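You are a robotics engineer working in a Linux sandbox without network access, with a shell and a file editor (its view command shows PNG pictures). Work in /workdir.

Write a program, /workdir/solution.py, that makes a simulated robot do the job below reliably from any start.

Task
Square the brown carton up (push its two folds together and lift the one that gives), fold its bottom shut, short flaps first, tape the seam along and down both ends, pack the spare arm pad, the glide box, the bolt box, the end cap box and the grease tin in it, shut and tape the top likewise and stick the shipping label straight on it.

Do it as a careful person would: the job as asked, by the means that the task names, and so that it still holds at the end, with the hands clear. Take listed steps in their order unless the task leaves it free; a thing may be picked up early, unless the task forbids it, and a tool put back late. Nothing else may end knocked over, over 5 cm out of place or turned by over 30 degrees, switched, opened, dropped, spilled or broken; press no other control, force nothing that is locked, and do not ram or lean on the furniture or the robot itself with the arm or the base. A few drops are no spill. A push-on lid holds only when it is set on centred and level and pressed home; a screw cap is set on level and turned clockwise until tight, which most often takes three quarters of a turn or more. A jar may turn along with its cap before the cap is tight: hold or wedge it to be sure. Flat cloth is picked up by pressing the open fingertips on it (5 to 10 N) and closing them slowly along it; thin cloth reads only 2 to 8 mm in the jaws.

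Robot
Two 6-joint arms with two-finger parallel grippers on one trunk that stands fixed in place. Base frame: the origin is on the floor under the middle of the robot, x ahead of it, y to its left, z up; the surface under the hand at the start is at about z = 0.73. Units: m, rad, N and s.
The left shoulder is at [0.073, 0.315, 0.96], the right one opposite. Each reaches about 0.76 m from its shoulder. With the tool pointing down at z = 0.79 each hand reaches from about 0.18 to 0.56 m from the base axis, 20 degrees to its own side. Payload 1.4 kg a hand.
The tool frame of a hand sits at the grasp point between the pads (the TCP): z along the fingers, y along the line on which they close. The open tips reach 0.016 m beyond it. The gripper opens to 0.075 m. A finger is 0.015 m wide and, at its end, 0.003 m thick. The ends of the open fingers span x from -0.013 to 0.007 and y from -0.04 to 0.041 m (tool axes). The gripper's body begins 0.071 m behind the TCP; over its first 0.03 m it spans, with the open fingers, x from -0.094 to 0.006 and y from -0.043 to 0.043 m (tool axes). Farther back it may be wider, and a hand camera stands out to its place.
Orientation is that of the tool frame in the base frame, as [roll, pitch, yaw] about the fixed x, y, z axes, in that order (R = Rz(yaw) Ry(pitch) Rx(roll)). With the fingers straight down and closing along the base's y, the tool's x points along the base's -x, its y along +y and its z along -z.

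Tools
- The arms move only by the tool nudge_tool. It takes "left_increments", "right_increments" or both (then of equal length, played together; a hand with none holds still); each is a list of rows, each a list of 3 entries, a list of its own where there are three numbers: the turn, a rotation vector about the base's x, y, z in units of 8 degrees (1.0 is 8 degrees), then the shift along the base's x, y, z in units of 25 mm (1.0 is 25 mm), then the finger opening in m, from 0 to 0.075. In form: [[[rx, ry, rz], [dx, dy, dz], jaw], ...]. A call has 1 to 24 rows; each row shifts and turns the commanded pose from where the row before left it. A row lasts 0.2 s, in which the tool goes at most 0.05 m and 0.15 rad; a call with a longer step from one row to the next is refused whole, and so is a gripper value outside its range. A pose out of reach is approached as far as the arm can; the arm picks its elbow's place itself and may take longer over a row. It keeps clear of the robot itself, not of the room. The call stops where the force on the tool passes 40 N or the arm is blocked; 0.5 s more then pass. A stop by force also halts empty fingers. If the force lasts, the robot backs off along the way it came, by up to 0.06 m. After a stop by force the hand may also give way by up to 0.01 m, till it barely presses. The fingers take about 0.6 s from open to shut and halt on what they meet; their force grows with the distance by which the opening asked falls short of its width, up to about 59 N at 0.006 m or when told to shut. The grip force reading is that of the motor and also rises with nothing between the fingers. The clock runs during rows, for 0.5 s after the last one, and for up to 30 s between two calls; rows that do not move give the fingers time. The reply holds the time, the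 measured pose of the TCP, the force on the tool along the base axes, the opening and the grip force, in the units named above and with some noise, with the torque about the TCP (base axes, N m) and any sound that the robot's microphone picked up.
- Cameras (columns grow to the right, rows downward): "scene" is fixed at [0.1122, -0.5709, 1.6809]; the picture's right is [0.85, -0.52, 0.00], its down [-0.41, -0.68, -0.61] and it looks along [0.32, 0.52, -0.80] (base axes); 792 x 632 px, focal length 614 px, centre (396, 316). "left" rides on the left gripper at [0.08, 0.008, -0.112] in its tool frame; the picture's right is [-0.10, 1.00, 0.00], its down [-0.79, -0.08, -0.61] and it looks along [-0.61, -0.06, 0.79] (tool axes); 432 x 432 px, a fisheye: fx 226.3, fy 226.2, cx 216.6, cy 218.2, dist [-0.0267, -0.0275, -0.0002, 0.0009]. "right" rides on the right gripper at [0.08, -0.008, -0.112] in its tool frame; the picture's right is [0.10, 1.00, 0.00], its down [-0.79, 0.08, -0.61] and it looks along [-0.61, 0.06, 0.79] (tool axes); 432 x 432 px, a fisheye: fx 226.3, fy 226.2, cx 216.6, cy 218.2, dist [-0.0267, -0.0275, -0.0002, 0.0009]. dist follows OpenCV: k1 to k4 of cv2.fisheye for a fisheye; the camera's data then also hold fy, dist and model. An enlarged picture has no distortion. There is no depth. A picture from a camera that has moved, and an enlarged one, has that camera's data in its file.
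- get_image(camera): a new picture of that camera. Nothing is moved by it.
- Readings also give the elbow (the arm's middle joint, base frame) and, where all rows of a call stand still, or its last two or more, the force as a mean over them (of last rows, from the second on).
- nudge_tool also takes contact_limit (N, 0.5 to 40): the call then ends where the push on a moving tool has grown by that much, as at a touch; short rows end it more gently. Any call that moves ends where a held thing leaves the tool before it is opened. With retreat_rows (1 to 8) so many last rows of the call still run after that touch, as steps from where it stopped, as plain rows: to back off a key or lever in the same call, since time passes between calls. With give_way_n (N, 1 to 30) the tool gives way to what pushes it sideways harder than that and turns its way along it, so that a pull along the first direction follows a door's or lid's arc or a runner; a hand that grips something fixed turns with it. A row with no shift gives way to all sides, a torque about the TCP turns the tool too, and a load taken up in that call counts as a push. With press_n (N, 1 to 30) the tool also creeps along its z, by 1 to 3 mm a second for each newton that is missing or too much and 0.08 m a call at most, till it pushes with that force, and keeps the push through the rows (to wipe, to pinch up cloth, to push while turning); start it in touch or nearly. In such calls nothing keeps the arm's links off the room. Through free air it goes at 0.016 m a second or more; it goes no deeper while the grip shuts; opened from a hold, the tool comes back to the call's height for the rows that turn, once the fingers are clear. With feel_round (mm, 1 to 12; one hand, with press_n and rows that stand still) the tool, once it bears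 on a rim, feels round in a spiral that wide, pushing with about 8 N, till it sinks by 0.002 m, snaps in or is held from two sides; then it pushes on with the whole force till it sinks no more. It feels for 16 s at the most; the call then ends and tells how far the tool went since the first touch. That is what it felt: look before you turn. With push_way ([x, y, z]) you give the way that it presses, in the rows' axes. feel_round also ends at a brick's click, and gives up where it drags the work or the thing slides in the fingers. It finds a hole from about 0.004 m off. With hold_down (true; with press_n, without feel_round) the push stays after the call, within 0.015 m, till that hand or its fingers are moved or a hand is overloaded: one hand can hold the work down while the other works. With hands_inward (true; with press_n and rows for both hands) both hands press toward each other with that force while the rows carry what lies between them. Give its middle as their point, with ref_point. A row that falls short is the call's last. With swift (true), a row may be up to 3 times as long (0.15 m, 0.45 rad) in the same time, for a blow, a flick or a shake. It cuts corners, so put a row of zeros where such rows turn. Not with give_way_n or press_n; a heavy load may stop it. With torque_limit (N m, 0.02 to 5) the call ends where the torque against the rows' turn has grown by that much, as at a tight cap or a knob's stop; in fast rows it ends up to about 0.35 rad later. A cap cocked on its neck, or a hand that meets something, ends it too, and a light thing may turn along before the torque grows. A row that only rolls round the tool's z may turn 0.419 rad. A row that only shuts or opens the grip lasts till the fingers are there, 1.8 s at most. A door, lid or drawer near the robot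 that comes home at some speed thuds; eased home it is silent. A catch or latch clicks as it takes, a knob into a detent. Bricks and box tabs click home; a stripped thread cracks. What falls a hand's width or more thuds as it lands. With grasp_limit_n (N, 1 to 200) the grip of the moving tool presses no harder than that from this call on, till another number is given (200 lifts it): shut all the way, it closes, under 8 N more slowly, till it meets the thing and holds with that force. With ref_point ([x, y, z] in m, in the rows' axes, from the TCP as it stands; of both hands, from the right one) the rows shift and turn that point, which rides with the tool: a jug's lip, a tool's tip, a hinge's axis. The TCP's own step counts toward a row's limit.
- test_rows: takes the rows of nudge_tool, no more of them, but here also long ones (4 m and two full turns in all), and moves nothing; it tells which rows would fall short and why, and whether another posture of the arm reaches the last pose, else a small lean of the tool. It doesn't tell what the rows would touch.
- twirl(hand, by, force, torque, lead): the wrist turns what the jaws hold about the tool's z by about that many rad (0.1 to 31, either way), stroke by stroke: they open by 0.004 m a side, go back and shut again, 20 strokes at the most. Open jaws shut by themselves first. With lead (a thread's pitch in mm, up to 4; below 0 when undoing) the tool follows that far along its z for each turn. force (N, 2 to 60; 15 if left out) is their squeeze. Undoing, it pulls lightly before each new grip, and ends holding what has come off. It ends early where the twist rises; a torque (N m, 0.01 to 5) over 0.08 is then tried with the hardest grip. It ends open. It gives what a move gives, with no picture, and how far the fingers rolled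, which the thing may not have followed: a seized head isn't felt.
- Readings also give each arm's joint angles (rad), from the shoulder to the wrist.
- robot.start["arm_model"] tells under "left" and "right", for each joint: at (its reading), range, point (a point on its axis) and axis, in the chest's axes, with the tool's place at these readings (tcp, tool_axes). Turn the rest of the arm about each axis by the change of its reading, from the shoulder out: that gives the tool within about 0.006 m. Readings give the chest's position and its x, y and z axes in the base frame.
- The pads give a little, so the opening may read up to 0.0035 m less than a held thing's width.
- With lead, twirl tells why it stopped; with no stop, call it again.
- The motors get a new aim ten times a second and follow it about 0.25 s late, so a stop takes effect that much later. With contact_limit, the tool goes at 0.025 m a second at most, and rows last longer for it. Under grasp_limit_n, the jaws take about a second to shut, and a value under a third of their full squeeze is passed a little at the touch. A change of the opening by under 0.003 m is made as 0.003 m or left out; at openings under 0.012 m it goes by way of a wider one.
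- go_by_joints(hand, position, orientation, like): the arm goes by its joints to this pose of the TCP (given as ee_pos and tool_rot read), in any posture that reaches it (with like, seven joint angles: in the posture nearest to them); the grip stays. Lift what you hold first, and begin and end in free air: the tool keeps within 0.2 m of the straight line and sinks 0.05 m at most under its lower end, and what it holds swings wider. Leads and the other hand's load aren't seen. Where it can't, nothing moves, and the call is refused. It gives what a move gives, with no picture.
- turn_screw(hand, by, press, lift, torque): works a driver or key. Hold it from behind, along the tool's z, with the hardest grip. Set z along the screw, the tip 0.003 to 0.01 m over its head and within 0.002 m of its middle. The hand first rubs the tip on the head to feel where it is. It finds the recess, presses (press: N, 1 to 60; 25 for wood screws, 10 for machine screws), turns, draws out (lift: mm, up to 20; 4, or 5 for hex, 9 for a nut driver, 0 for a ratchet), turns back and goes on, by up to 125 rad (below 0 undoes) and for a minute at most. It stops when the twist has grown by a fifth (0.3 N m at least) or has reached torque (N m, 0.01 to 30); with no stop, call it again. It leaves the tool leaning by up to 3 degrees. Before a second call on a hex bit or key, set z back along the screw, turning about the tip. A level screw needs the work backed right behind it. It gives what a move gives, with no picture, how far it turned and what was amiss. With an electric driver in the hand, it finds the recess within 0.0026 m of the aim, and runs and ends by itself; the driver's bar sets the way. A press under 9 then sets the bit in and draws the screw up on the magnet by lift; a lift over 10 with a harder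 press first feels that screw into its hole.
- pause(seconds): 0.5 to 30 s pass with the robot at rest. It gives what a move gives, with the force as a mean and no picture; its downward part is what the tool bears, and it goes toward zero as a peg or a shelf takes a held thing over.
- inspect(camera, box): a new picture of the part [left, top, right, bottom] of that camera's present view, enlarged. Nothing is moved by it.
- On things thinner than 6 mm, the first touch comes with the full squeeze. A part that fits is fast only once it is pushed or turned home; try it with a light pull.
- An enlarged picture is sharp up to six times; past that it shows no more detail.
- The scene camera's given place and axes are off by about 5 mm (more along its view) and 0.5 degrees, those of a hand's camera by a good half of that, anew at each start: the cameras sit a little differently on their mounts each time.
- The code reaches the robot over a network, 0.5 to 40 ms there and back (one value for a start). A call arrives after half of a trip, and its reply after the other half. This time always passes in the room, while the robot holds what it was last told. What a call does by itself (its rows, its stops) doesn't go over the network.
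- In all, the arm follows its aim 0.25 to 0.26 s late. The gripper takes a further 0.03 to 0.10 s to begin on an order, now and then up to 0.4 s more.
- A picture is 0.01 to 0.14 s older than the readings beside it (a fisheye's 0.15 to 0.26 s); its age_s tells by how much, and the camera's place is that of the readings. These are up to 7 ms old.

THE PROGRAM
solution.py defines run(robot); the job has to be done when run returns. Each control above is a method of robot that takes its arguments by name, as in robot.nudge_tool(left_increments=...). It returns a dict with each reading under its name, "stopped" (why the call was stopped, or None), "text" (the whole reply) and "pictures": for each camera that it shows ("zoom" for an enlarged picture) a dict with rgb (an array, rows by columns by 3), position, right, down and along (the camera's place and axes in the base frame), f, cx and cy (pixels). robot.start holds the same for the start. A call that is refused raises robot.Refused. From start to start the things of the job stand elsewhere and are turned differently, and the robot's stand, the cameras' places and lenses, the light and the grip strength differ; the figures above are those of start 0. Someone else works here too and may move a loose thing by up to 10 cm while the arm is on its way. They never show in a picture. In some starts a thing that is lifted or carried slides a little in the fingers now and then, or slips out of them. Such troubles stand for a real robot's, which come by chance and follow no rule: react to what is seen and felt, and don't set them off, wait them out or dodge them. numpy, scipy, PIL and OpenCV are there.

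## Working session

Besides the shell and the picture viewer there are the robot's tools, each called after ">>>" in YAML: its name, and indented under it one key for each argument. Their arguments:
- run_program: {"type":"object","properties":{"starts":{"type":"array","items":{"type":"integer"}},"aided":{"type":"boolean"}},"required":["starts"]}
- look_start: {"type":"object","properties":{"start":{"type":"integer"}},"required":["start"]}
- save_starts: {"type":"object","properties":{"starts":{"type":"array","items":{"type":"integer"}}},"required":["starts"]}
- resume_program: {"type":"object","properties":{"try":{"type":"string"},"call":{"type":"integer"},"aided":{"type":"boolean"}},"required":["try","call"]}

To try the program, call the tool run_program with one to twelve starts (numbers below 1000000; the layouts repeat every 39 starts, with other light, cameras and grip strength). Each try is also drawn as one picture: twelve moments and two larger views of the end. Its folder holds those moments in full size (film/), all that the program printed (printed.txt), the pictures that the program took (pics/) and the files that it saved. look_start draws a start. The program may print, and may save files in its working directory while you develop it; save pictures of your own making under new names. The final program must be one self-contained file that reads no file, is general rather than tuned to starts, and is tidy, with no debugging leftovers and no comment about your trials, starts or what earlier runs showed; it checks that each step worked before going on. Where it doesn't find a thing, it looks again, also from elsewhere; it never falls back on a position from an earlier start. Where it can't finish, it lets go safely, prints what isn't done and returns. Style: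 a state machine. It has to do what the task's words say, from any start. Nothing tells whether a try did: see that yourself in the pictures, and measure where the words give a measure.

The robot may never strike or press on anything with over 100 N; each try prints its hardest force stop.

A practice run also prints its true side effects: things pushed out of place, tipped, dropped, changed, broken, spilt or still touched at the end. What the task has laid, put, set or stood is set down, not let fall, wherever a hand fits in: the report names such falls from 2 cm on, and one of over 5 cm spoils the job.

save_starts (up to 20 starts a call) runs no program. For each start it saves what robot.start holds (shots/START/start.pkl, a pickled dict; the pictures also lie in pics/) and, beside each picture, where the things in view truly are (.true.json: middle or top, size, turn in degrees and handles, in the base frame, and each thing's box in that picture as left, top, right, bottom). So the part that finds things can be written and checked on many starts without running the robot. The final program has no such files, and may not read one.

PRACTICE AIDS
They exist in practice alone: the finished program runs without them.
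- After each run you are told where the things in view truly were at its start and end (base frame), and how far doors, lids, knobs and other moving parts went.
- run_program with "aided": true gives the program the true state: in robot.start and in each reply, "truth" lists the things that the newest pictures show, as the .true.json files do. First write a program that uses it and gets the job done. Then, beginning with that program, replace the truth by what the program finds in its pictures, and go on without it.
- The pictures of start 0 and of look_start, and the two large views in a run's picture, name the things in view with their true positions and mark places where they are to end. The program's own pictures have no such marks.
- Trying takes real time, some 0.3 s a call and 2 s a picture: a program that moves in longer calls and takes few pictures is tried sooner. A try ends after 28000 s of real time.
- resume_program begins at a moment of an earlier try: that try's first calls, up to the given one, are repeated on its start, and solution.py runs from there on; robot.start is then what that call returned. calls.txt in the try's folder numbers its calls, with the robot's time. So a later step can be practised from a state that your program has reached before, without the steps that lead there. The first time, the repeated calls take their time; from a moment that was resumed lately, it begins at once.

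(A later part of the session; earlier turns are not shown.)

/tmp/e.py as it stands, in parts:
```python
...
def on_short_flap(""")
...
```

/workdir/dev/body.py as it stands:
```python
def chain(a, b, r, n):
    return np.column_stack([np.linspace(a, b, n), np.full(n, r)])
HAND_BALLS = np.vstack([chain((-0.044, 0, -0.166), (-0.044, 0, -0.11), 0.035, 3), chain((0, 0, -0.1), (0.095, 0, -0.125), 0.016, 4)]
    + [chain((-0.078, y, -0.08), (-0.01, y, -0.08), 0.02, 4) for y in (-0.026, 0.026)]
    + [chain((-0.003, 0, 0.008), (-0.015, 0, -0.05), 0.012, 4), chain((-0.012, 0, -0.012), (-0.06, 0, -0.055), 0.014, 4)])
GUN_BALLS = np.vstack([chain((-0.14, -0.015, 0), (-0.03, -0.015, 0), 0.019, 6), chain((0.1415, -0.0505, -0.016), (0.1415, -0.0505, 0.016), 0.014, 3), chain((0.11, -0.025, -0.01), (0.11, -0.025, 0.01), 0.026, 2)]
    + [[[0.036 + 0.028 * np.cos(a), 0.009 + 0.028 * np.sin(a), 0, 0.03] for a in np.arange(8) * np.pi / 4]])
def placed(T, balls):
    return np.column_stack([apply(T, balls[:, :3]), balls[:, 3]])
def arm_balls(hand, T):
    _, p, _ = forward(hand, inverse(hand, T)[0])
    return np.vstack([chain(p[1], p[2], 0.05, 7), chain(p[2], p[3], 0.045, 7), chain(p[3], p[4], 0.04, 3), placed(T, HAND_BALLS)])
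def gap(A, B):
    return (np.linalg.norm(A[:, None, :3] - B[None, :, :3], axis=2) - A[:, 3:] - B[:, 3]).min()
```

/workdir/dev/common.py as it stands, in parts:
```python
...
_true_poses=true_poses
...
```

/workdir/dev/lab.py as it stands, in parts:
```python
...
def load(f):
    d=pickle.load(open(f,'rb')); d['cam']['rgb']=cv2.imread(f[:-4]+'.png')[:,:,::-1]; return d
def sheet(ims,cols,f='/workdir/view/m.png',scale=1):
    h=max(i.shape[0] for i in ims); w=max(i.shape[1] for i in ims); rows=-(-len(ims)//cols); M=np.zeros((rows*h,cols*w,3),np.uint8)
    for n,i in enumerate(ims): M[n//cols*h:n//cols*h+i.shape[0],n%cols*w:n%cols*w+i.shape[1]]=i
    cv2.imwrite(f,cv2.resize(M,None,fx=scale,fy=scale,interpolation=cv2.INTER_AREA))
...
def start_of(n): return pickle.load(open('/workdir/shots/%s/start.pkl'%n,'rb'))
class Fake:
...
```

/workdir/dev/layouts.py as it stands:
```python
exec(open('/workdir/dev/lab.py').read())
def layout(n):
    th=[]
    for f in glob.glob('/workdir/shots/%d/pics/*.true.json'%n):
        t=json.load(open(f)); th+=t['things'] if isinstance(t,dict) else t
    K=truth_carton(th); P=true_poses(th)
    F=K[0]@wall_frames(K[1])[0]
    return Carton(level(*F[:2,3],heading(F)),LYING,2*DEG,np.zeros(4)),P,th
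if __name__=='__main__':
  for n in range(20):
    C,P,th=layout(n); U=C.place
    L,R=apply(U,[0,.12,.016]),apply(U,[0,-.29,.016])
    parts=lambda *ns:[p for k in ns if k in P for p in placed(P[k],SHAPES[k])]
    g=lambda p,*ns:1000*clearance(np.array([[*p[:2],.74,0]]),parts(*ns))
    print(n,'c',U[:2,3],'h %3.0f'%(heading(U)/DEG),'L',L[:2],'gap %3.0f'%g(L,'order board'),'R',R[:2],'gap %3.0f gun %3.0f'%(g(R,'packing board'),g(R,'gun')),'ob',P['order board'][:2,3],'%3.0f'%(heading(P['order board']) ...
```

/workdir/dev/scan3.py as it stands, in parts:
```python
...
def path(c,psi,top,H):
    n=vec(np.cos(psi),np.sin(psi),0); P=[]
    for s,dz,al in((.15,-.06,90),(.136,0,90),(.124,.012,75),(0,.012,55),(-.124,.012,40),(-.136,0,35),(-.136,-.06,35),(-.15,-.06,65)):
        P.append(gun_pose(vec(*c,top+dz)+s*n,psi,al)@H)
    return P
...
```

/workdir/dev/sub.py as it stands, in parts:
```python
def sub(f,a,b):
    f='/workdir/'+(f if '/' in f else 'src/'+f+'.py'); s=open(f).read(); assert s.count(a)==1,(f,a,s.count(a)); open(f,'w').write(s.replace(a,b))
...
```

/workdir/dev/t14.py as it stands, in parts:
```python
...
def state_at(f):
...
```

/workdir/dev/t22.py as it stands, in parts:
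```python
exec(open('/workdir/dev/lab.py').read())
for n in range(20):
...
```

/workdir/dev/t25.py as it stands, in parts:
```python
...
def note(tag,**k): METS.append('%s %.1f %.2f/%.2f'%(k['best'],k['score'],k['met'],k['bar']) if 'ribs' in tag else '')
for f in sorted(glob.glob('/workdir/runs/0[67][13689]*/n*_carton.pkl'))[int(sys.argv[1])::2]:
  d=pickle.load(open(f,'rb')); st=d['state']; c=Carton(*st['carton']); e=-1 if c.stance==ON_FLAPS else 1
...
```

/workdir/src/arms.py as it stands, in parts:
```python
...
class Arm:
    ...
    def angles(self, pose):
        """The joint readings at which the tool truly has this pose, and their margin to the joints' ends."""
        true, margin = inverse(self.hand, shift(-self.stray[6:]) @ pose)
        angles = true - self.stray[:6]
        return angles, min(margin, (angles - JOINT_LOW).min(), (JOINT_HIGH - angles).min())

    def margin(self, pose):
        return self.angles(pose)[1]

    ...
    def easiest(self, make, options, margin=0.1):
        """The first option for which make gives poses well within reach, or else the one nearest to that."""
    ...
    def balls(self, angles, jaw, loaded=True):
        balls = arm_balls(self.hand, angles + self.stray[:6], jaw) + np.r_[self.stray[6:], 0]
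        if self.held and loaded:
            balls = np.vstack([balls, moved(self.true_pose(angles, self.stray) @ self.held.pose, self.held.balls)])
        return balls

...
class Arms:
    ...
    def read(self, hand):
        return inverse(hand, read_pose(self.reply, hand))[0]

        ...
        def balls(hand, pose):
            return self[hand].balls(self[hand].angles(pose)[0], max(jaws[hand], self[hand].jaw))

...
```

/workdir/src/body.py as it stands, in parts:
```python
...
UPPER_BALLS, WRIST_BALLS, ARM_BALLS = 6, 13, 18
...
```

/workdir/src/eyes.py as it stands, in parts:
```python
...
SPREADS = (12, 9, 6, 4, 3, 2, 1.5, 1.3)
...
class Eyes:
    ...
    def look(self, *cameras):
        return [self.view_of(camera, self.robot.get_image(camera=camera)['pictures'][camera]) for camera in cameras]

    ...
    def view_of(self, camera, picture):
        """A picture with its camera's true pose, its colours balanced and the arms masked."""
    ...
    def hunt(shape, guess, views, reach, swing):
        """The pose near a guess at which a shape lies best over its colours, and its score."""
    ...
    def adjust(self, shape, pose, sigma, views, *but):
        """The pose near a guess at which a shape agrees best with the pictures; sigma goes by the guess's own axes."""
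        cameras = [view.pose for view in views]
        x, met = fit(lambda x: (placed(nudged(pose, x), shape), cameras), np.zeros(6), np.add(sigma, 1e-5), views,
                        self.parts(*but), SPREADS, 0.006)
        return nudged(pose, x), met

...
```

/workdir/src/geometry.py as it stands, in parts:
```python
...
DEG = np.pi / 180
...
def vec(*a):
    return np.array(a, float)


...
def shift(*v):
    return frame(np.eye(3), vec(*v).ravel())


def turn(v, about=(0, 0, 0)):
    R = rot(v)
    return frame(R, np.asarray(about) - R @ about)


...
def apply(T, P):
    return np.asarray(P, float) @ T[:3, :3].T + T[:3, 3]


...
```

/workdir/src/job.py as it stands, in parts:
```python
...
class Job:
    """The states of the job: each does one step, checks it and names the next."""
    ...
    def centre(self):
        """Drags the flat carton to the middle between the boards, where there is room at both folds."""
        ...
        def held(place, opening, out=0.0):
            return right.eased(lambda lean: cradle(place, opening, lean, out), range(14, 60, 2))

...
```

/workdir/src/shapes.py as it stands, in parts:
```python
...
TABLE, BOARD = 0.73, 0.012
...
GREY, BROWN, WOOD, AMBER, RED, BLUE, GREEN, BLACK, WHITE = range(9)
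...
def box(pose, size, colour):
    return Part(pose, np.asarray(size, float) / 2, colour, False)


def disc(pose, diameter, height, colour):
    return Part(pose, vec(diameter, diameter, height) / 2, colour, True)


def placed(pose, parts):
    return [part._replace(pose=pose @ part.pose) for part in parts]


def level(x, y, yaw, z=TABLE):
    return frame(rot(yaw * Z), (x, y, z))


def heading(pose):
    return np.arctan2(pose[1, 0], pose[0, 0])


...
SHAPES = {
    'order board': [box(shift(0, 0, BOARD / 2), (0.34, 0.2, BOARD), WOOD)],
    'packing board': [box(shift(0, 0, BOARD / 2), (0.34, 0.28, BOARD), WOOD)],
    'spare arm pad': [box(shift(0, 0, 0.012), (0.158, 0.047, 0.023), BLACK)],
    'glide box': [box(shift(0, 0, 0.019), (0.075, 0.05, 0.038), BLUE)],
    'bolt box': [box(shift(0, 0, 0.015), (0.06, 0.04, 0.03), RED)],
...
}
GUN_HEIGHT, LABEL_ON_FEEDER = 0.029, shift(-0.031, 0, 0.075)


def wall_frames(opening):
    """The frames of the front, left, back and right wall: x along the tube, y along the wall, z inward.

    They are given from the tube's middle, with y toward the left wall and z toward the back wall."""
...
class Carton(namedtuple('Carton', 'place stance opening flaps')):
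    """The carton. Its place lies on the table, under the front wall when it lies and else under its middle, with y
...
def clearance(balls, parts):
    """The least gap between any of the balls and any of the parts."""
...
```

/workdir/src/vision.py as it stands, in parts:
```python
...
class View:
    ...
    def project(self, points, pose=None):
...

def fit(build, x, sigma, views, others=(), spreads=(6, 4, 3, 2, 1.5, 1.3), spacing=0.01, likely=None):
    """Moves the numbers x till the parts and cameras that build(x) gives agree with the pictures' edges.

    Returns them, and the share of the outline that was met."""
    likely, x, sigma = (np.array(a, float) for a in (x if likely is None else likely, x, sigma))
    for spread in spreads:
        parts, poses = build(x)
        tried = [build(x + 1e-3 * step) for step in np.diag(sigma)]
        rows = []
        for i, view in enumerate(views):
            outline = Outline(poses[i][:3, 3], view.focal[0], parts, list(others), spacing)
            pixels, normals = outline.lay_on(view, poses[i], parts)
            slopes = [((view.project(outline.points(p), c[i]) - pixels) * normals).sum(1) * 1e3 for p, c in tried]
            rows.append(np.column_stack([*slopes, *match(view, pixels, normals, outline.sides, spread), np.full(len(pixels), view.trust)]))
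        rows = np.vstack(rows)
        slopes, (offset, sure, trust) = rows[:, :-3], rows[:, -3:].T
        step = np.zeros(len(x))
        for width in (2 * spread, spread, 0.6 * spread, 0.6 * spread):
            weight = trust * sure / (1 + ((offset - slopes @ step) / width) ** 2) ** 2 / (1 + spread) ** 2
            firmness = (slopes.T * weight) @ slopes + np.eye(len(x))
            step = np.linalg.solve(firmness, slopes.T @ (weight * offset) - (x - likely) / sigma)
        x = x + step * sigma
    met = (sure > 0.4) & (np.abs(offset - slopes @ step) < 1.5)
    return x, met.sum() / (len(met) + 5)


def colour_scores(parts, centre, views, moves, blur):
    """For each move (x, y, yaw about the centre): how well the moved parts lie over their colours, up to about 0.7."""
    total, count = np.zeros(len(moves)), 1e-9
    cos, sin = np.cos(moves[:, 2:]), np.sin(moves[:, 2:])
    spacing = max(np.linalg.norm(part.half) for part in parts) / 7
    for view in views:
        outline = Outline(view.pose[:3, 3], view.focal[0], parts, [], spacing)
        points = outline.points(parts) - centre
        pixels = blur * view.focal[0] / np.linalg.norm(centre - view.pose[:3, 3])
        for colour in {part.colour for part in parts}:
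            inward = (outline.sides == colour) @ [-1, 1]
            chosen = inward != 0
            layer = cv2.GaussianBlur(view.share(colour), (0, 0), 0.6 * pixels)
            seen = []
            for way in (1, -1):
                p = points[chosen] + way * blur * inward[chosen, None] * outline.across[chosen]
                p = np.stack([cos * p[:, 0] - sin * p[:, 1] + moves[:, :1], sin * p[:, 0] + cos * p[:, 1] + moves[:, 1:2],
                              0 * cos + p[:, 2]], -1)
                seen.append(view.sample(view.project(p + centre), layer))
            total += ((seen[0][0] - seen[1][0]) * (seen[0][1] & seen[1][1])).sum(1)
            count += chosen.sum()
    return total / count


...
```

```bash
cd /workdir; cat > dev/pc <<'E'
#!/usr/bin/env python3
# pc RUN size cols call call ...: sheet of the pictures taken at these calls
exec(open('/workdir/dev/lab.py').read())
run='/workdir/runs/'+sys.argv[1]; s=int(sys.argv[2]); ims=[]
calls=[int(l.split()[0]) for l in open(run+'/calls.txt') if l.split()[0].isdigit() and l.split()[3] in('get_image','inspect')]
files=sorted(f for f in glob.glob(run+'/pics/*.png')); print(len(calls),len(files),[os.path.basename(f) for f in files[:5]])
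files=files[len(files)-len(calls):] if len(files)>=len(calls) else files
calls=calls[len(calls)-len(files):]
for n in sys.argv[4:]:
    f=files[int(np.argmin(np.abs(np.array(calls)-int(n))))]; i=cv2.imread(f); i=cv2.resize(i,None,fx=s/max(i.shape),fy=s/max(i.shape),interpolation=cv2.INTER_AREA); cv2.putText(i,n+' '+os.path.basename(f),(3,14),0,.5,(0,255,255)); ims.append(i)
sheet(ims,int(sys.argv[3]))
E
chmod +x dev/pc; sed -n '520,540p' runs/078_start0/calls.txt | tr '\n' '|'; ls runs/078_start0/pics/*.png | tail -28 | xargs -n1 basename | tr '\n' ' '
```

```text
520 745.2 s nudge_tool|521 745.2 s inspect|522 745.3 s get_image|523 745.3 s get_image|524 751.1 s nudge_tool|525 751.1 s inspect|526 751.2 s get_image|527 751.2 s get_image|528 752.7 s nudge_tool|529 757.4 s nudge_tool|530 761.9 s nudge_tool|531 763.5 s nudge_tool|532 763.5 s inspect|533 765.1 s nudge_tool|534 765.1 s inspect|535 795.7 s pause|536 795.7 s inspect|537 799.9 s nudge_tool|538 801.2 s nudge_tool|539 801.3 s inspect|540 801.3 s get_image|568_left.png 569_right.png 571_zoom.png 572_left.png 573_right.png 578_zoom.png 580_zoom.png 583_zoom.png 586_zoom.png 587_left.png 588_right.png 589_zoom.png 595_zoom.png 596_left.png 597_right.png 609_zoom.png 610_left.png 611_right.png 613_zoom.png 614_left.png 615_right.png 621_zoom.png 623_zoom.png 625_zoom.png 629_zoom.png 630_left.png 631_right.png 632_zoom.png 
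```

```bash
cd /workdir; dev/pc 078_start0 510 3 525 527 532 539 541 573
```

```text
181 184 ['000_left.png', '000_right.png', '000_scene.png', '002_scene.png', '003_left.png']
```

View /workdir/view/m.png

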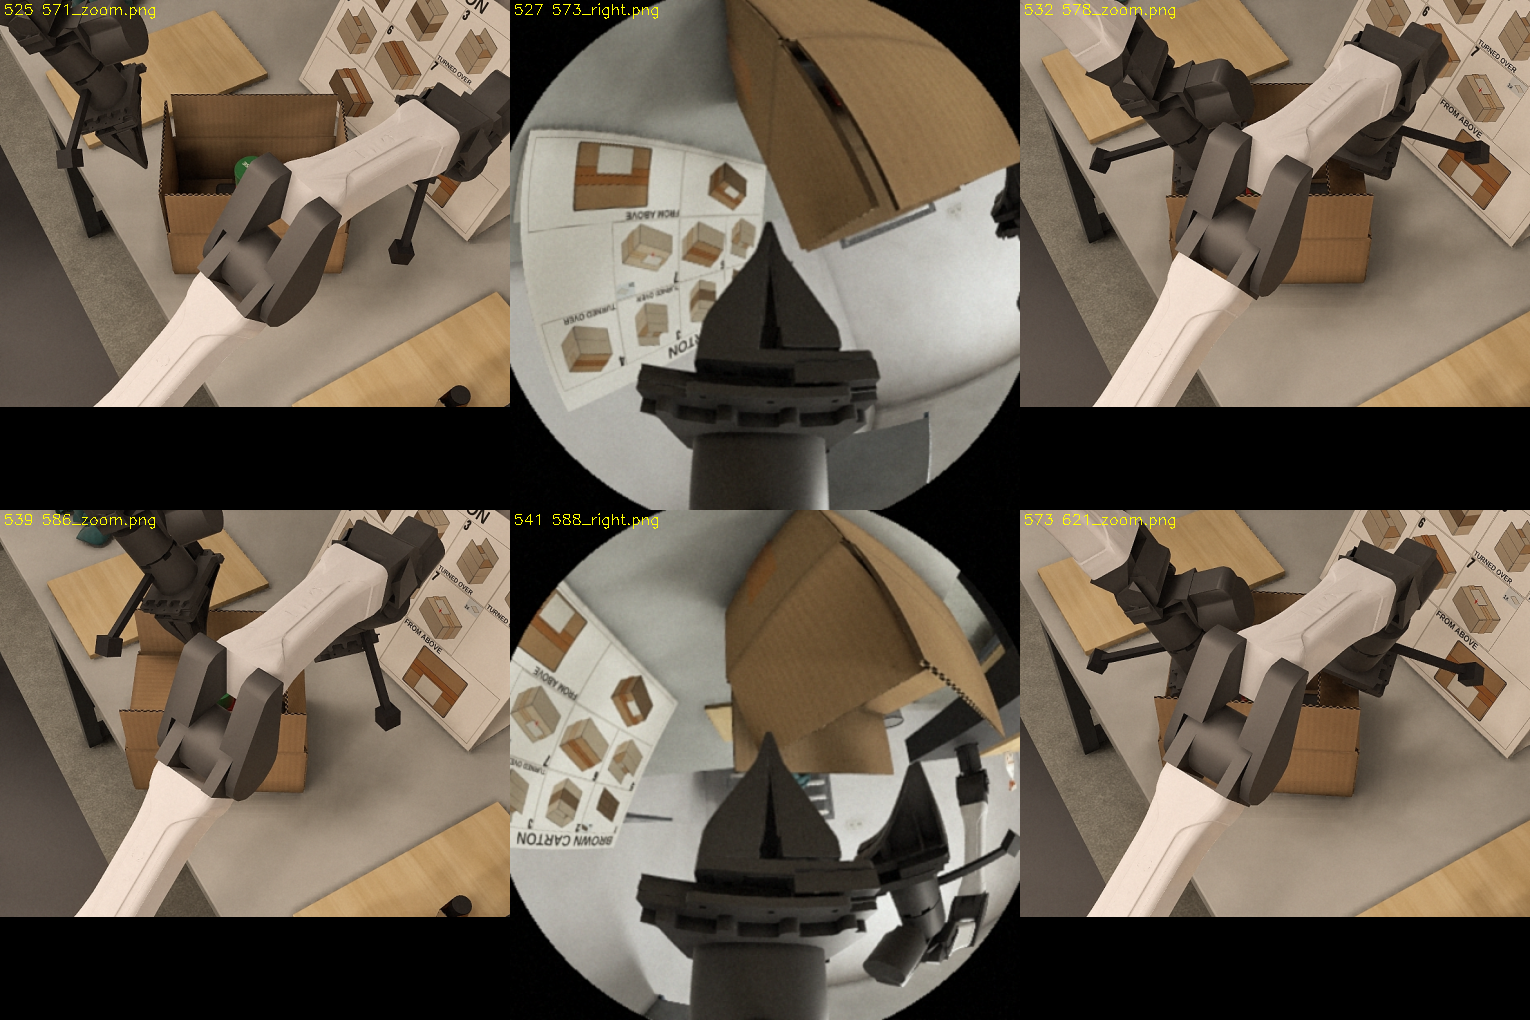

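```bash
cd /workdir; cat src/body.py | head -60; cat > dev/t30.py <<'E'
__name__='x'
exec(open('/workdir/dev/t14.py').read())
for f in ('078_start0/n0527_carton','078_start13/n0542_carton','078_start10/n0555_carton'):
    g=glob.glob('/workdir/runs/'+f+'.pkl')
    if not g: continue
    j,V,st=state_at(g[0]); c=Carton(*pickle.load(open(g[0],'rb'))['found']); centre=c.centre(); print(f,c.place[:2,3].round(3),round(heading(c.place)/DEG))
    for h in ('right',):
        arm=j.arms[h]; out=[]
        for a in range(0,151,15):
            lean=arm.easiest(lambda l:on_short_flap(h,centre,a,l),range(0,60,2)); P=on_short_flap(h,centre,a,lean)
            parts=c.parts(); B=arm.balls(arm.angles(P)[0],0)[UPPER_BALLS:]
            out.append('%d: l%d m%.2f long%.0f'%(a,lean,arm.margin(P),1000*clearance(B,[parts[1],parts[7]])))
        print(' | '.join(out))
E
python3 dev/t30.py
```

```text
# ---------------------------------------------------------------- the robot's own shape

# Cuts through a finger: height along the tool's z, its far edge along x, its thickness.
FINGER = np.array([[0.016, -0.008, 0.003], [0.0, -0.014, 0.008], [-0.02, -0.034, 0.014], [-0.04, -0.056, 0.022],
                   [-0.055, -0.09, 0.028], [-0.07, -0.094, 0.028]])
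FINGER_EDGE, OPEN_TIPS = 0.006, np.array([[0.005, -0.0403, TIP], [0.005, 0.0403, TIP]])
UPPER_BALLS, WRIST_BALLS, ARM_BALLS = 6, 13, 18


def chain(a, b, radius, count):
    """Balls (x, y, z, radius) in a row."""
    return np.column_stack([np.linspace(a, b, count), np.full(count, radius)])


def cover(part):
    """Balls that cover a longish part."""
    reach = (part.half[0] - 0.6 * part.half[1]) * X
    return moved(part.pose, chain(-reach, reach, 1.1 * part.half[1], 2 + int(part.half[0] / part.half[1])))


def moved(pose, balls):
    return np.column_stack([apply(pose, balls[:, :3]), balls[:, 3]])


PALM = np.vstack([chain((-0.044, 0, -0.166), (-0.044, 0, -0.11), 0.035, 3),
                  chain((0, 0, -0.1), (0.07, 0, -0.118), 0.012, 4), [[0.092, 0, -0.124, 0.022]]]
                 + [chain((-0.078, y, -0.08), (-0.01, y, -0.08), 0.02, 4) for y in (-0.026, 0.026)])
FINGER_BALLS = np.vstack([chain((-0.002, 0, 0.008), (-0.01, 0, -0.05), 0.01, 5),
                          chain((-0.014, 0, -0.014), (-0.06, 0, -0.055), 0.012, 4)])


def ball_gap(some, others):
    return (np.linalg.norm(some[:, None, :3] - others[:, :3], axis=2) - some[:, 3:] - others[:, 3]).min()


def arm_balls(hand, q, jaw):
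    """Balls that cover an arm from its shoulder to its fingertips."""
    T, p, axes = forward(hand, q)
    fingers = [FINGER_BALLS + [0, side * (jaw / 2 + 0.002), 0, 0] for side in (-1, 1)]
    return np.vstack([chain(p[1], p[2], 0.05, 6), chain(p[2], p[3], 0.045, 7), chain(p[3], p[4], 0.04, 3),
                      chain(p[4] + 0.04 * axes[4], p[4] + 0.068 * axes[4], 0.033, 2), moved(T, np.vstack([PALM] + fingers))])


def hand_hulls(jaw, margin):
    """Convex pieces of a hand in the tool's frame, grown by a margin."""
    def cut(z, xs, ys):
        return [(x, y, z) for x in xs for y in ys]

    hulls = [cut(-0.056, (-0.09, 0.008), (-0.052, 0, 0.052)) + cut(-0.1, (-0.09, 0.008), (-0.052, 0, 0.052)),
             cut(-0.09, (-0.07, -0.015), (-0.033, 0.033)) + cut(-0.17, (-0.07, -0.015), (-0.033, 0.033))]
    for side in (-1, 1):
        cuts = [cut(z + margin, (far - margin, FINGER_EDGE + margin),
                    side * (jaw / 2 + vec(-margin, thick + margin))) for z, far, thick in FINGER]
        hulls += [a + b for a, b in zip(cuts, cuts[1:])]
    return [np.array(hull) for hull in hulls]
078_start0/n0527_carton [0.449 0.006] 60
0: l46 m0.11 long41 | 15: l44 m0.23 long36 | 30: l40 m0.18 long32 | 45: l36 m0.13 long23 | 60: l32 m0.24 long18 | 75: l26 m0.24 long12 | 90: l20 m0.17 long12 | 105: l14 m0.11 long20 | 120: l12 m0.17 long23 | 135: l12 m0.12 long23 | 150: l14 m0.13 long20
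078_start13/n0542_carton [ 0.457 -0.049] 53
0: l32 m0.11 long53 | 15: l30 m0.20 long49 | 30: l26 m0.16 long49 | 45: l22 m0.12 long43 | 60: l18 m0.13 long31 | 75: l14 m0.16 long29 | 90: l10 m0.17 long29 | 105: l4 m0.13 long37 | 120: l0 m0.10 long27 | 135: l0 m0.11 long24 | 150: l2 m0.18 long22
```

```bash
cd /workdir; cat dev/dry.py dev/dd dev/sub.py
```

```text
"""dry run of job states on a saved layout with a perfect fake robot and perfect eyes; reports reach margins and clearances"""
exec(open('/workdir/dev/layouts.py').read().split("if __name__")[0])
class Ideal:
    class Refused(Exception): pass
    def __init__(s,n): s.start=start_of(n); s.calls=0; s.rows=0; s.width=0.003
    def reply(s):
        r={'stopped':None,'text':''}
        for h in HANDS:
            a=s.arms[h]; T=forward(h,a.angles(a.goal)[0])[0]
            r[h+'_ee_pos']=T[:3,3]; r[h+'_tool_rot']=Rotation.from_matrix(T[:3,:3]).as_euler('xyz'); r[h+'_opening']=max(a.jaw,s.width); r['heard']='rip, snap' if 0 else None; r[h+'_joint angles']=0
        return r
    def nudge_tool(s,**k): s.calls+=1; s.rows+=len(next(iter(k.values()))); return s.reply()
    def pause(s,**k): return s.reply()
    go_by_joints=pause
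def fine(jaw):
    zs=np.linspace(0.016,-0.07,12); far=np.interp(-zs,-FINGER[:,0],FINGER[:,1]); th=np.interp(-zs,-FINGER[:,0],FINGER[:,2])
    return np.array([(x,sd*(jaw/2+k*t),z,0) for z,f,t in zip(zs,far,th) for x in np.linspace(f,0.006,4) for sd in(-1,1) for k in(0,1)])
def dry(n):
    C,P,th=layout(n); r=Ideal(n); j=Job(r); r.arms=j.arms; j.eyes.things=dict(P); j.eyes.carton=C
    j.eyes.look=lambda *c:[]; j.eyes.overlook=lambda *a:[]; j.eyes.first_look=j.eyes.find_small_things=lambda v:0; j.eyes.calibrate=lambda *a:1
    def find(views,guesses=None,**k):
        if guesses: j.eyes.carton=guesses[{'squeeze':1,'square_up':2,'fold_long':1}.get(j.state,0)]
        return j.eyes.carton
    j.eyes.find_carton=find; j.eyes.find_held=j.eyes.sight_fingertips=lambda *a:1; j.eyes.find_flaps=lambda v,f:j.eyes.carton.flaps[f]/DEG
    def findthing(name,views,*a): r.width=HANDLING.get(name,[0.003])[0]; return j.eyes.things[name]
    j.eyes.find=findthing
    board=j.look_at_board; j.look_at_board=lambda g,*h: board(blend(j.eyes.things['order board'],g,1/0.7),*h)
    for k in('order board','packing board','gun','feeder','label'):
        if k in P: j.eyes.things[k]=slid(P[k],(0,0,-np.pi*np.round(heading(P[k])/np.pi)))
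    play=j.arms.play; j.worst={}; j.tag=''
    def watch(paths,jaws=None,*a,**k):
        A=j.arms; n=max(map(len,paths.values())); line=sys._getframe(1)
        while 'job.py' not in line.f_code.co_filename or line.f_code.co_name in('travel','park','go_to_carton'): line=line.f_back
        around=j.eyes.parts('carton',*[x.held.name for x in A.arm.values() if x.held],*j.ignore,*{'take':[line.f_locals.get('name')],'put':[line.f_locals.get('name')]+(['packing board'] if line.f_locals.get('name')=='gun' else []),'put_gun':['gun'],'pack':j.packed+[line.f_locals.get('name')],'label':['label'],'press_label':['label']}.get(line.f_code.co_name,[]),*(['order board']+list(ITEMS) if j.state.endswith('board') and line.f_code.co_name in('haul','drag') else []))
        for i in range(n):
            T={h:paths[h][min(i,len(paths[h])-1)] if h in paths else A[h].goal for h in HANDS}; q={h:A[h].angles(T[h]) for h in HANDS}
            jw={h:np.atleast_1d((jaws or {}).get(h,A[h].jaw)) for h in HANDS}; jw={h:v[min(i,len(v)-1)] for h,v in jw.items()}
            B={h:A[h].balls(q[h][0],jw[h]) for h in HANDS}; w={}; pts={}
            for h in HANDS:
                w['reach '+h[0]]=q[h][1]; pts[h]=np.vstack([B[h][UPPER_BALLS:ARM_BALLS+len(PALM)],moved(T[h],fine(jw[h])),B[h][ARM_BALLS+len(PALM)+2*len(FINGER_BALLS):]]); w['around '+h[0]]=clearance(pts[h],around); w['trunk '+h[0]]=clearance(B[h][UPPER_BALLS:],TRUNK[:1]); w['mast '+h[0]]=clearance(B[h][UPPER_BALLS:],TRUNK[1:])
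                w['table '+h[0]]=clearance(B[h][UPPER_BALLS:ARM_BALLS+len(PALM)],FIXED[2:3]); w['self '+h[0]]=ball_gap(B[h][:UPPER_BALLS],B[h][ARM_BALLS:])
            if j.state=='pack' and not A['left'].held and line.f_code.co_name=='take': w['carton l']=clearance(pts['left'],j.eyes.carton.parts())-0.01
            w['arms']=ball_gap(B['left'],B['right'])
            for key,v in w.items():
                if v<j.worst.get(key,(9,))[0]:
                    why=''; h={'l':'left','r':'right'}.get(key[-1])
                    if 'reach' in key: d=np.r_[q[h][0]-JOINT_LOW,JOINT_HIGH-q[h][0]]; why=' %s%d'%('-+'[d.argmin()//6],d.argmin()%6) if d.min()<v+1e-6 else ' far'
                    if 'around' in key and v<0.004: b=pts[h]; near=min((k for k in j.eyes.things if any(p.pose is not None and np.allclose(p.pose,placed(j.eyes.things[k],SHAPES[k])[0].pose) for p in around)),key=lambda k:clearance(b,placed(j.eyes.things[k],SHAPES[k]))); why=' '+near[:7]
                    j.worst[key]=(v,line.f_lineno,why)
        return play(paths,jaws,*a,**k)
    j.arms.play=watch; j.ignore=()
    return j
def report(j,n,state):
    bad={k:v for k,v in j.worst.items() if v[0]<(0.04 if 'reach' in k else 0.03 if 'trunk' in k else 0.004)}; j.worst={}
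    if bad: print(n,state,'; '.join('%s %.3f@%d%s'%(k,*v) for k,v in bad.items()))
def go(n,stop=None):
    j=dry(n); st='survey'
    while st and st!=stop:
        j.state=st
        try: nxt=getattr(j,st)()
        except Trouble as t:
            import traceback; print(n,st,'TROUBLE',t,[f.lineno for f in traceback.extract_tb(t.__traceback__) if 'job.py' in f.filename]); return j
        report(j,n,st); st=nxt
        if j.state=='fetch_board' and os.environ.get('V'): print(n,'fetch_board',j.eyes.carton.place[:2,3],j.eyes.things['order board'][:2,3])
    return j
if __name__=='__main__' and len(sys.argv)>1:
    for n in sys.argv[1:]: j=go(int(n)); print(n,'calls',j.arms.robot.calls,'rows',j.arms.robot.rows)
#!/bin/bash
export OMP_NUM_THREADS=1 OPENBLAS_NUM_THREADS=1; cd /workdir
echo ${@:-0 1 2 3 4 5 6 7 8 9 10 11 12 13 14 15 16 17 18 19} | tr ' ' '\n' | xargs -P2 -I{} sh -c 'python3 dev/dry.py {} > /tmp/dry_{}.txt 2>&1'
for n in ${@:-0 1 2 3 4 5 6 7 8 9 10 11 12 13 14 15 16 17 18 19}; do grep -v calls /tmp/dry_$n.txt | uniq; done
def sub(f,a,b):
    f='/workdir/'+(f if '/' in f else 'src/'+f+'.py'); s=open(f).read(); assert s.count(a)==1,(f,a,s.count(a)); open(f,'w').write(s.replace(a,b))
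def cut(f,a,b,new=''):
    f='/workdir/'+(f if '/' in f else 'src/'+f+'.py'); s=open(f).read(); assert s.count(a)==1,(f,a,s.count(a)); i=s.index(a); k=s.index(b,i) if b else len(s); open(f,'w').write(s[:i]+new+s[k:])
```

```bash
cd /workdir; python3 - <<'E'
exec(open('/workdir/dev/sub.py').read())
sub('shapes',"GUN_HEIGHT, LABEL_ON_FEEDER = 0.029, shift(-0.031, 0, 0.075)\n","""GUN_HEIGHT, LABEL_ON_FEEDER = 0.029, shift(-0.031, 0, 0.075)
# The leaflet leans back from its lower edge. Its white is too like the table's grey, so it is found by its drawings.
LEAFLET = placed(turn(-60 * DEG * Y), [box(shift(0.15, 0, -0.002), (0.3, 0.42, 0.004), WHITE)])
DRAWINGS = placed(turn(-60 * DEG * Y), [disc(shift(up, y, 0), 0.064, 0.001, BROWN) for up, row in (
    (0.225, (0.152, 0.052, -0.05, -0.15)), (0.134, (0.152, 0.052, -0.05)), (0.047, (0.104, -0.099))) for y in row])
""")
E
cat > dev/t31.py <<'E'
exec(open('/workdir/dev/lab.py').read())
ims=[];res={}
for s in range(20):
    st=start_of(s); j=Job(Fake(s)); v=j.eyes.view_of('scene',st['pictures']['scene']); t=time.time()
    pose,score=j.eyes.hunt(DRAWINGS,level(0.73,-0.02,0),[v],0.2,0.4); res[s]=pose
    print(s,pose[:2,3].round(3),round(heading(pose)/DEG),'%.2f %.1fs'%(score,time.time()-t),end=' | ')
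    xs=np.arange(0.9,0.55,-0.003); ys=np.arange(0.35,-0.4,-0.003); P=np.stack(np.meshgrid(xs,ys,[TABLE],indexing='ij'),-1).reshape(-1,3)
    uv=v.project(P).reshape(len(xs),len(ys),2).astype(np.float32); im=cv2.remap(np.ascontiguousarray(st['pictures']['scene']['rgb'][...,::-1]),uv[...,0],uv[...,1],cv2.INTER_LINEAR)
    for y in np.linspace(-.21,.21,9): x,y,_=apply(pose,vec(0,y,0)); cv2.circle(im,(int((0.35-y)/.003),int((0.9-x)/.003)),1,(0,0,255),-1)
    ims.append(im)
sheet(ims,5); pickle.dump(res,open('/workdir/dev/leaflets.pkl','wb'))
E
python3 dev/t31.py &
cat > dev/t32.py <<'E'
__name__='x'
exec(open('/workdir/dev/t14.py').read())
src=open('/workdir/src/vision.py').read(); exec(src[src.index('def fit('):src.index('def colour_scores')].replace('< 1.5)','< 1.15 * spread)'))
for f in sorted(glob.glob('/workdir/runs/078_start*/n*_held.pkl')):
    d=pickle.load(open(f,'rb'))
    if d['thing'][0]!='gun' or f.split('start')[1][:2] not in('1/','13','16'): continue
    j,V,st=state_at(f); out=[]
    P=_true_poses(st['truth'].values()); T=st['gauge']@P['gun']; arm=j.arms['right']; tp=j.arms.pose('right')
    for SPREADS in((12,9,6,4,3,2,1.5,1.3),(12,9,6,4,3,3)):
        r=[]
        for sw in(0,0.4):
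            p,met=j.eyes.adjust(placed(arm.held.pose,SHAPES['gun']),tp@turn(sw*Y),(0.008,0.002,0.008,0.02,0.1,0.02),V,'gun'); r.append('%.2f %s'%(met,(((p@arm.held.pose)-T)[:3,3]*1000).round().astype(int)))
        out.append(' / '.join(r))
    print(f[18:-9],' || '.join(out))
E
python3 dev/t32.py > /tmp/t32.txt 2>&1; wait; echo; cat /tmp/t32.txt
```

```text
0 [0.692 0.008] 14 0.12 1.2s | 1 [ 0.734 -0.129] 0 0.12 0.7s | 2 [ 0.754 -0.096] -2 0.12 0.8s | 3 [ 0.782 -0.01 ] 0 0.12 0.8s | 4 [ 0.759 -0.034] -3 0.11 0.8s | 5 [ 0.725 -0.034] 0 0.11 1.1s | 6 [0.749 0.124] 0 0.11 0.7s | 7 [ 0.687 -0.025] 20 0.12 0.7s | 8 [0.796 0.033] 9 0.11 0.7s | 9 [ 0.754 -0.01 ] -3 0.12 0.8s | 10 [ 0.754 -0.154] 23 0.13 0.9s | 11 [ 0.764 -0.13 ] 12 0.11 0.7s | 12 [ 0.701 -0.149] -8 0.12 0.8s | 13 [ 0.744 -0.172] -5 0.11 0.7s | 14 [0.725 0.009] 4 0.10 0.7s | 15 [0.773 0.09 ] 3 0.12 1.0s | 16 [ 0.744 -0.082] 12 0.10 0.7s | 17 [0.749 0.056] 6 0.10 0.6s | 18 [ 0.691 -0.105] 4 0.11 0.9s | 19 [0.744 0.085] 5 0.12 0.8s | 
start1/n0035 0.56 [-1 -2 -2] / 0.06 [ -4  -7 -32] || 0.70 [-1 -2 -2] / 0.09 [ -4  -7 -33]
start1/n0231 0.23 [ 2 -1  2] / 0.06 [ -9 -22   3] || 0.39 [2 0 2] / 0.08 [ -9 -21   3]
start1/n0240 0.27 [2 1 0] / 0.05 [-11 -23   3] || 0.42 [2 2 0] / 0.07 [-11 -23   3]
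start13/n0037 0.52 [ 0 -4 -3] / 0.11 [ -3  -9 -29] || 0.68 [ 0 -4 -3] / 0.16 [ -2  -9 -29]
start13/n0222 0.31 [6 1 3] / 0.09 [-12 -20   4] || 0.39 [6 1 3] / 0.13 [-11 -19   4]
start13/n0229 0.35 [ 4 -3  3] / 0.08 [-10 -20   4] || 0.45 [ 4 -2  2] / 0.09 [-10 -20   4]
start13/n0258 0.25 [ 3 -3  0] / 0.04 [-15 -23   5] || 0.33 [ 3 -3  0] / 0.06 [-15 -23   6]
start13/n0294 0.26 [3 0 4] / 0.04 [ 2 -1 31] || 0.40 [3 1 3] / 0.05 [ 2 -1 31]
start16/n0035 0.55 [-1 -2  4] / 0.24 [ -3  -8 -27] || 0.82 [-2 -1  4] / 0.39 [ -3  -8 -27]
start16/n0215 0.36 [5 2 0] / 0.10 [-12 -21   1] || 0.57 [5 2 0] / 0.16 [-13 -22   2]
start16/n0222 0.36 [ 4 -1  0] / 0.08 [-11 -20   1] || 0.50 [ 4 -1  0] / 0.12 [-10 -19   1]
start16/n0251 0.26 [ 1 -2  1] / 0.09 [ -9 -16   8] || 0.44 [ 2 -1  1] / 0.13 [-10 -17   8]
start16/n0287 0.23 [1 1 6] / 0.03 [-7 -6 36] || 0.23 [1 1 6] / 0.05 [-7 -6 34]
```

View /workdir/view/m.png

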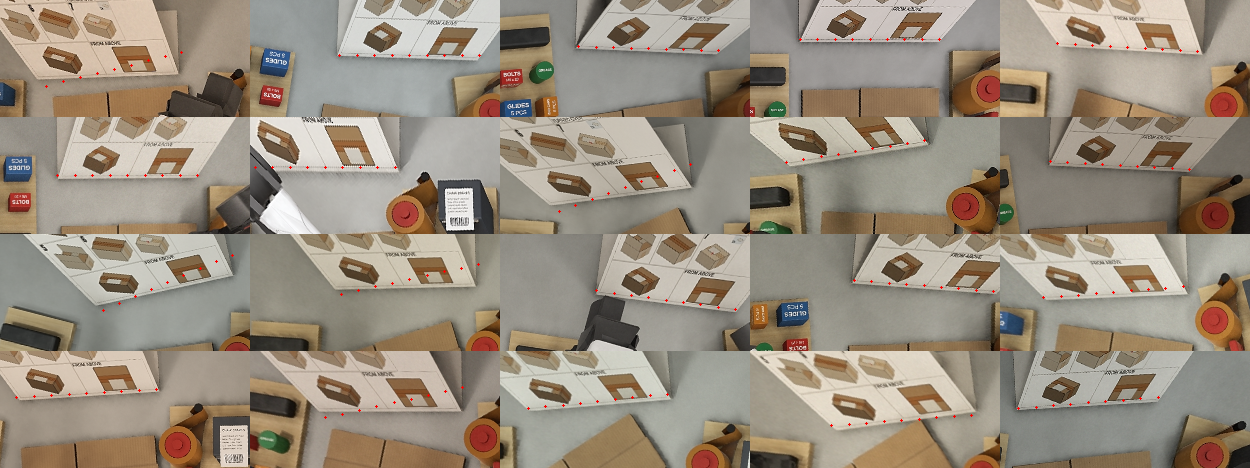

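```bash
cd /workdir; cat > dev/t33.py <<'E'
__name__='x'
exec(open('/workdir/dev/t14.py').read())
ims=[]
for s in (0,1,7,10,13,16):
    j,V,st=state_at(glob.glob('/workdir/runs/078_start%d/n*_survey.pkl'%s)[0]); t=time.time()
    pose,score=j.eyes.hunt(DRAWINGS,level(0.73,-0.02,0),V[:3]+V[-5:],0.2,0.4); t=time.time()-t
    p2,met=j.eyes.adjust(LEAFLET,pose,(0.015,0.015,0,0,0,0.12),V)
    print(s,pose[:2,3].round(3),round(heading(pose)/DEG),'%.2f %.1fs'%(score,t),p2[:2,3].round(3),round(heading(p2)/DEG),'%.2f'%met)
    v=V[0]; xs=np.arange(0.9,0.55,-0.002); ys=np.arange(0.35,-0.4,-0.002); P=np.stack(np.meshgrid(xs,ys,[TABLE],indexing='ij'),-1).reshape(-1,3)
    uv=v.project(P).reshape(len(xs),len(ys),2).astype(np.float32); im=cv2.remap(np.ascontiguousarray(v.rgb[...,::-1]),uv[...,0],uv[...,1],cv2.INTER_LINEAR)
    for p,c in((pose,(0,0,255)),(p2,(255,0,0))):
        for y in np.linspace(-.21,.21,9): x,y,_=apply(p,vec(0,y,0)); cv2.circle(im,(int((0.35-y)/.002),int((0.9-x)/.002)),2,c,-1)
    ims.append(im)
sheet(ims,3)
E
python3 dev/t33.py
```

```text
0 [0.673 0.038] 3 0.03 7.0s [0.669 0.03 ] 3 0.66
1 [ 0.729 -0.149] -3 0.03 6.8s [ 0.733 -0.131] -3 0.71
7 [ 0.663 -0.005] 4 0.04 7.0s [ 0.661 -0.024] 8 0.63
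10 [ 0.749 -0.158] 14 0.02 6.7s [ 0.745 -0.155] 13 0.62
13 [ 0.725 -0.158] -5 0.02 7.7s [ 0.718 -0.153] -6 0.61
16 [ 0.725 -0.053] -5 0.03 7.0s [ 0.722 -0.073] 0 0.56
```

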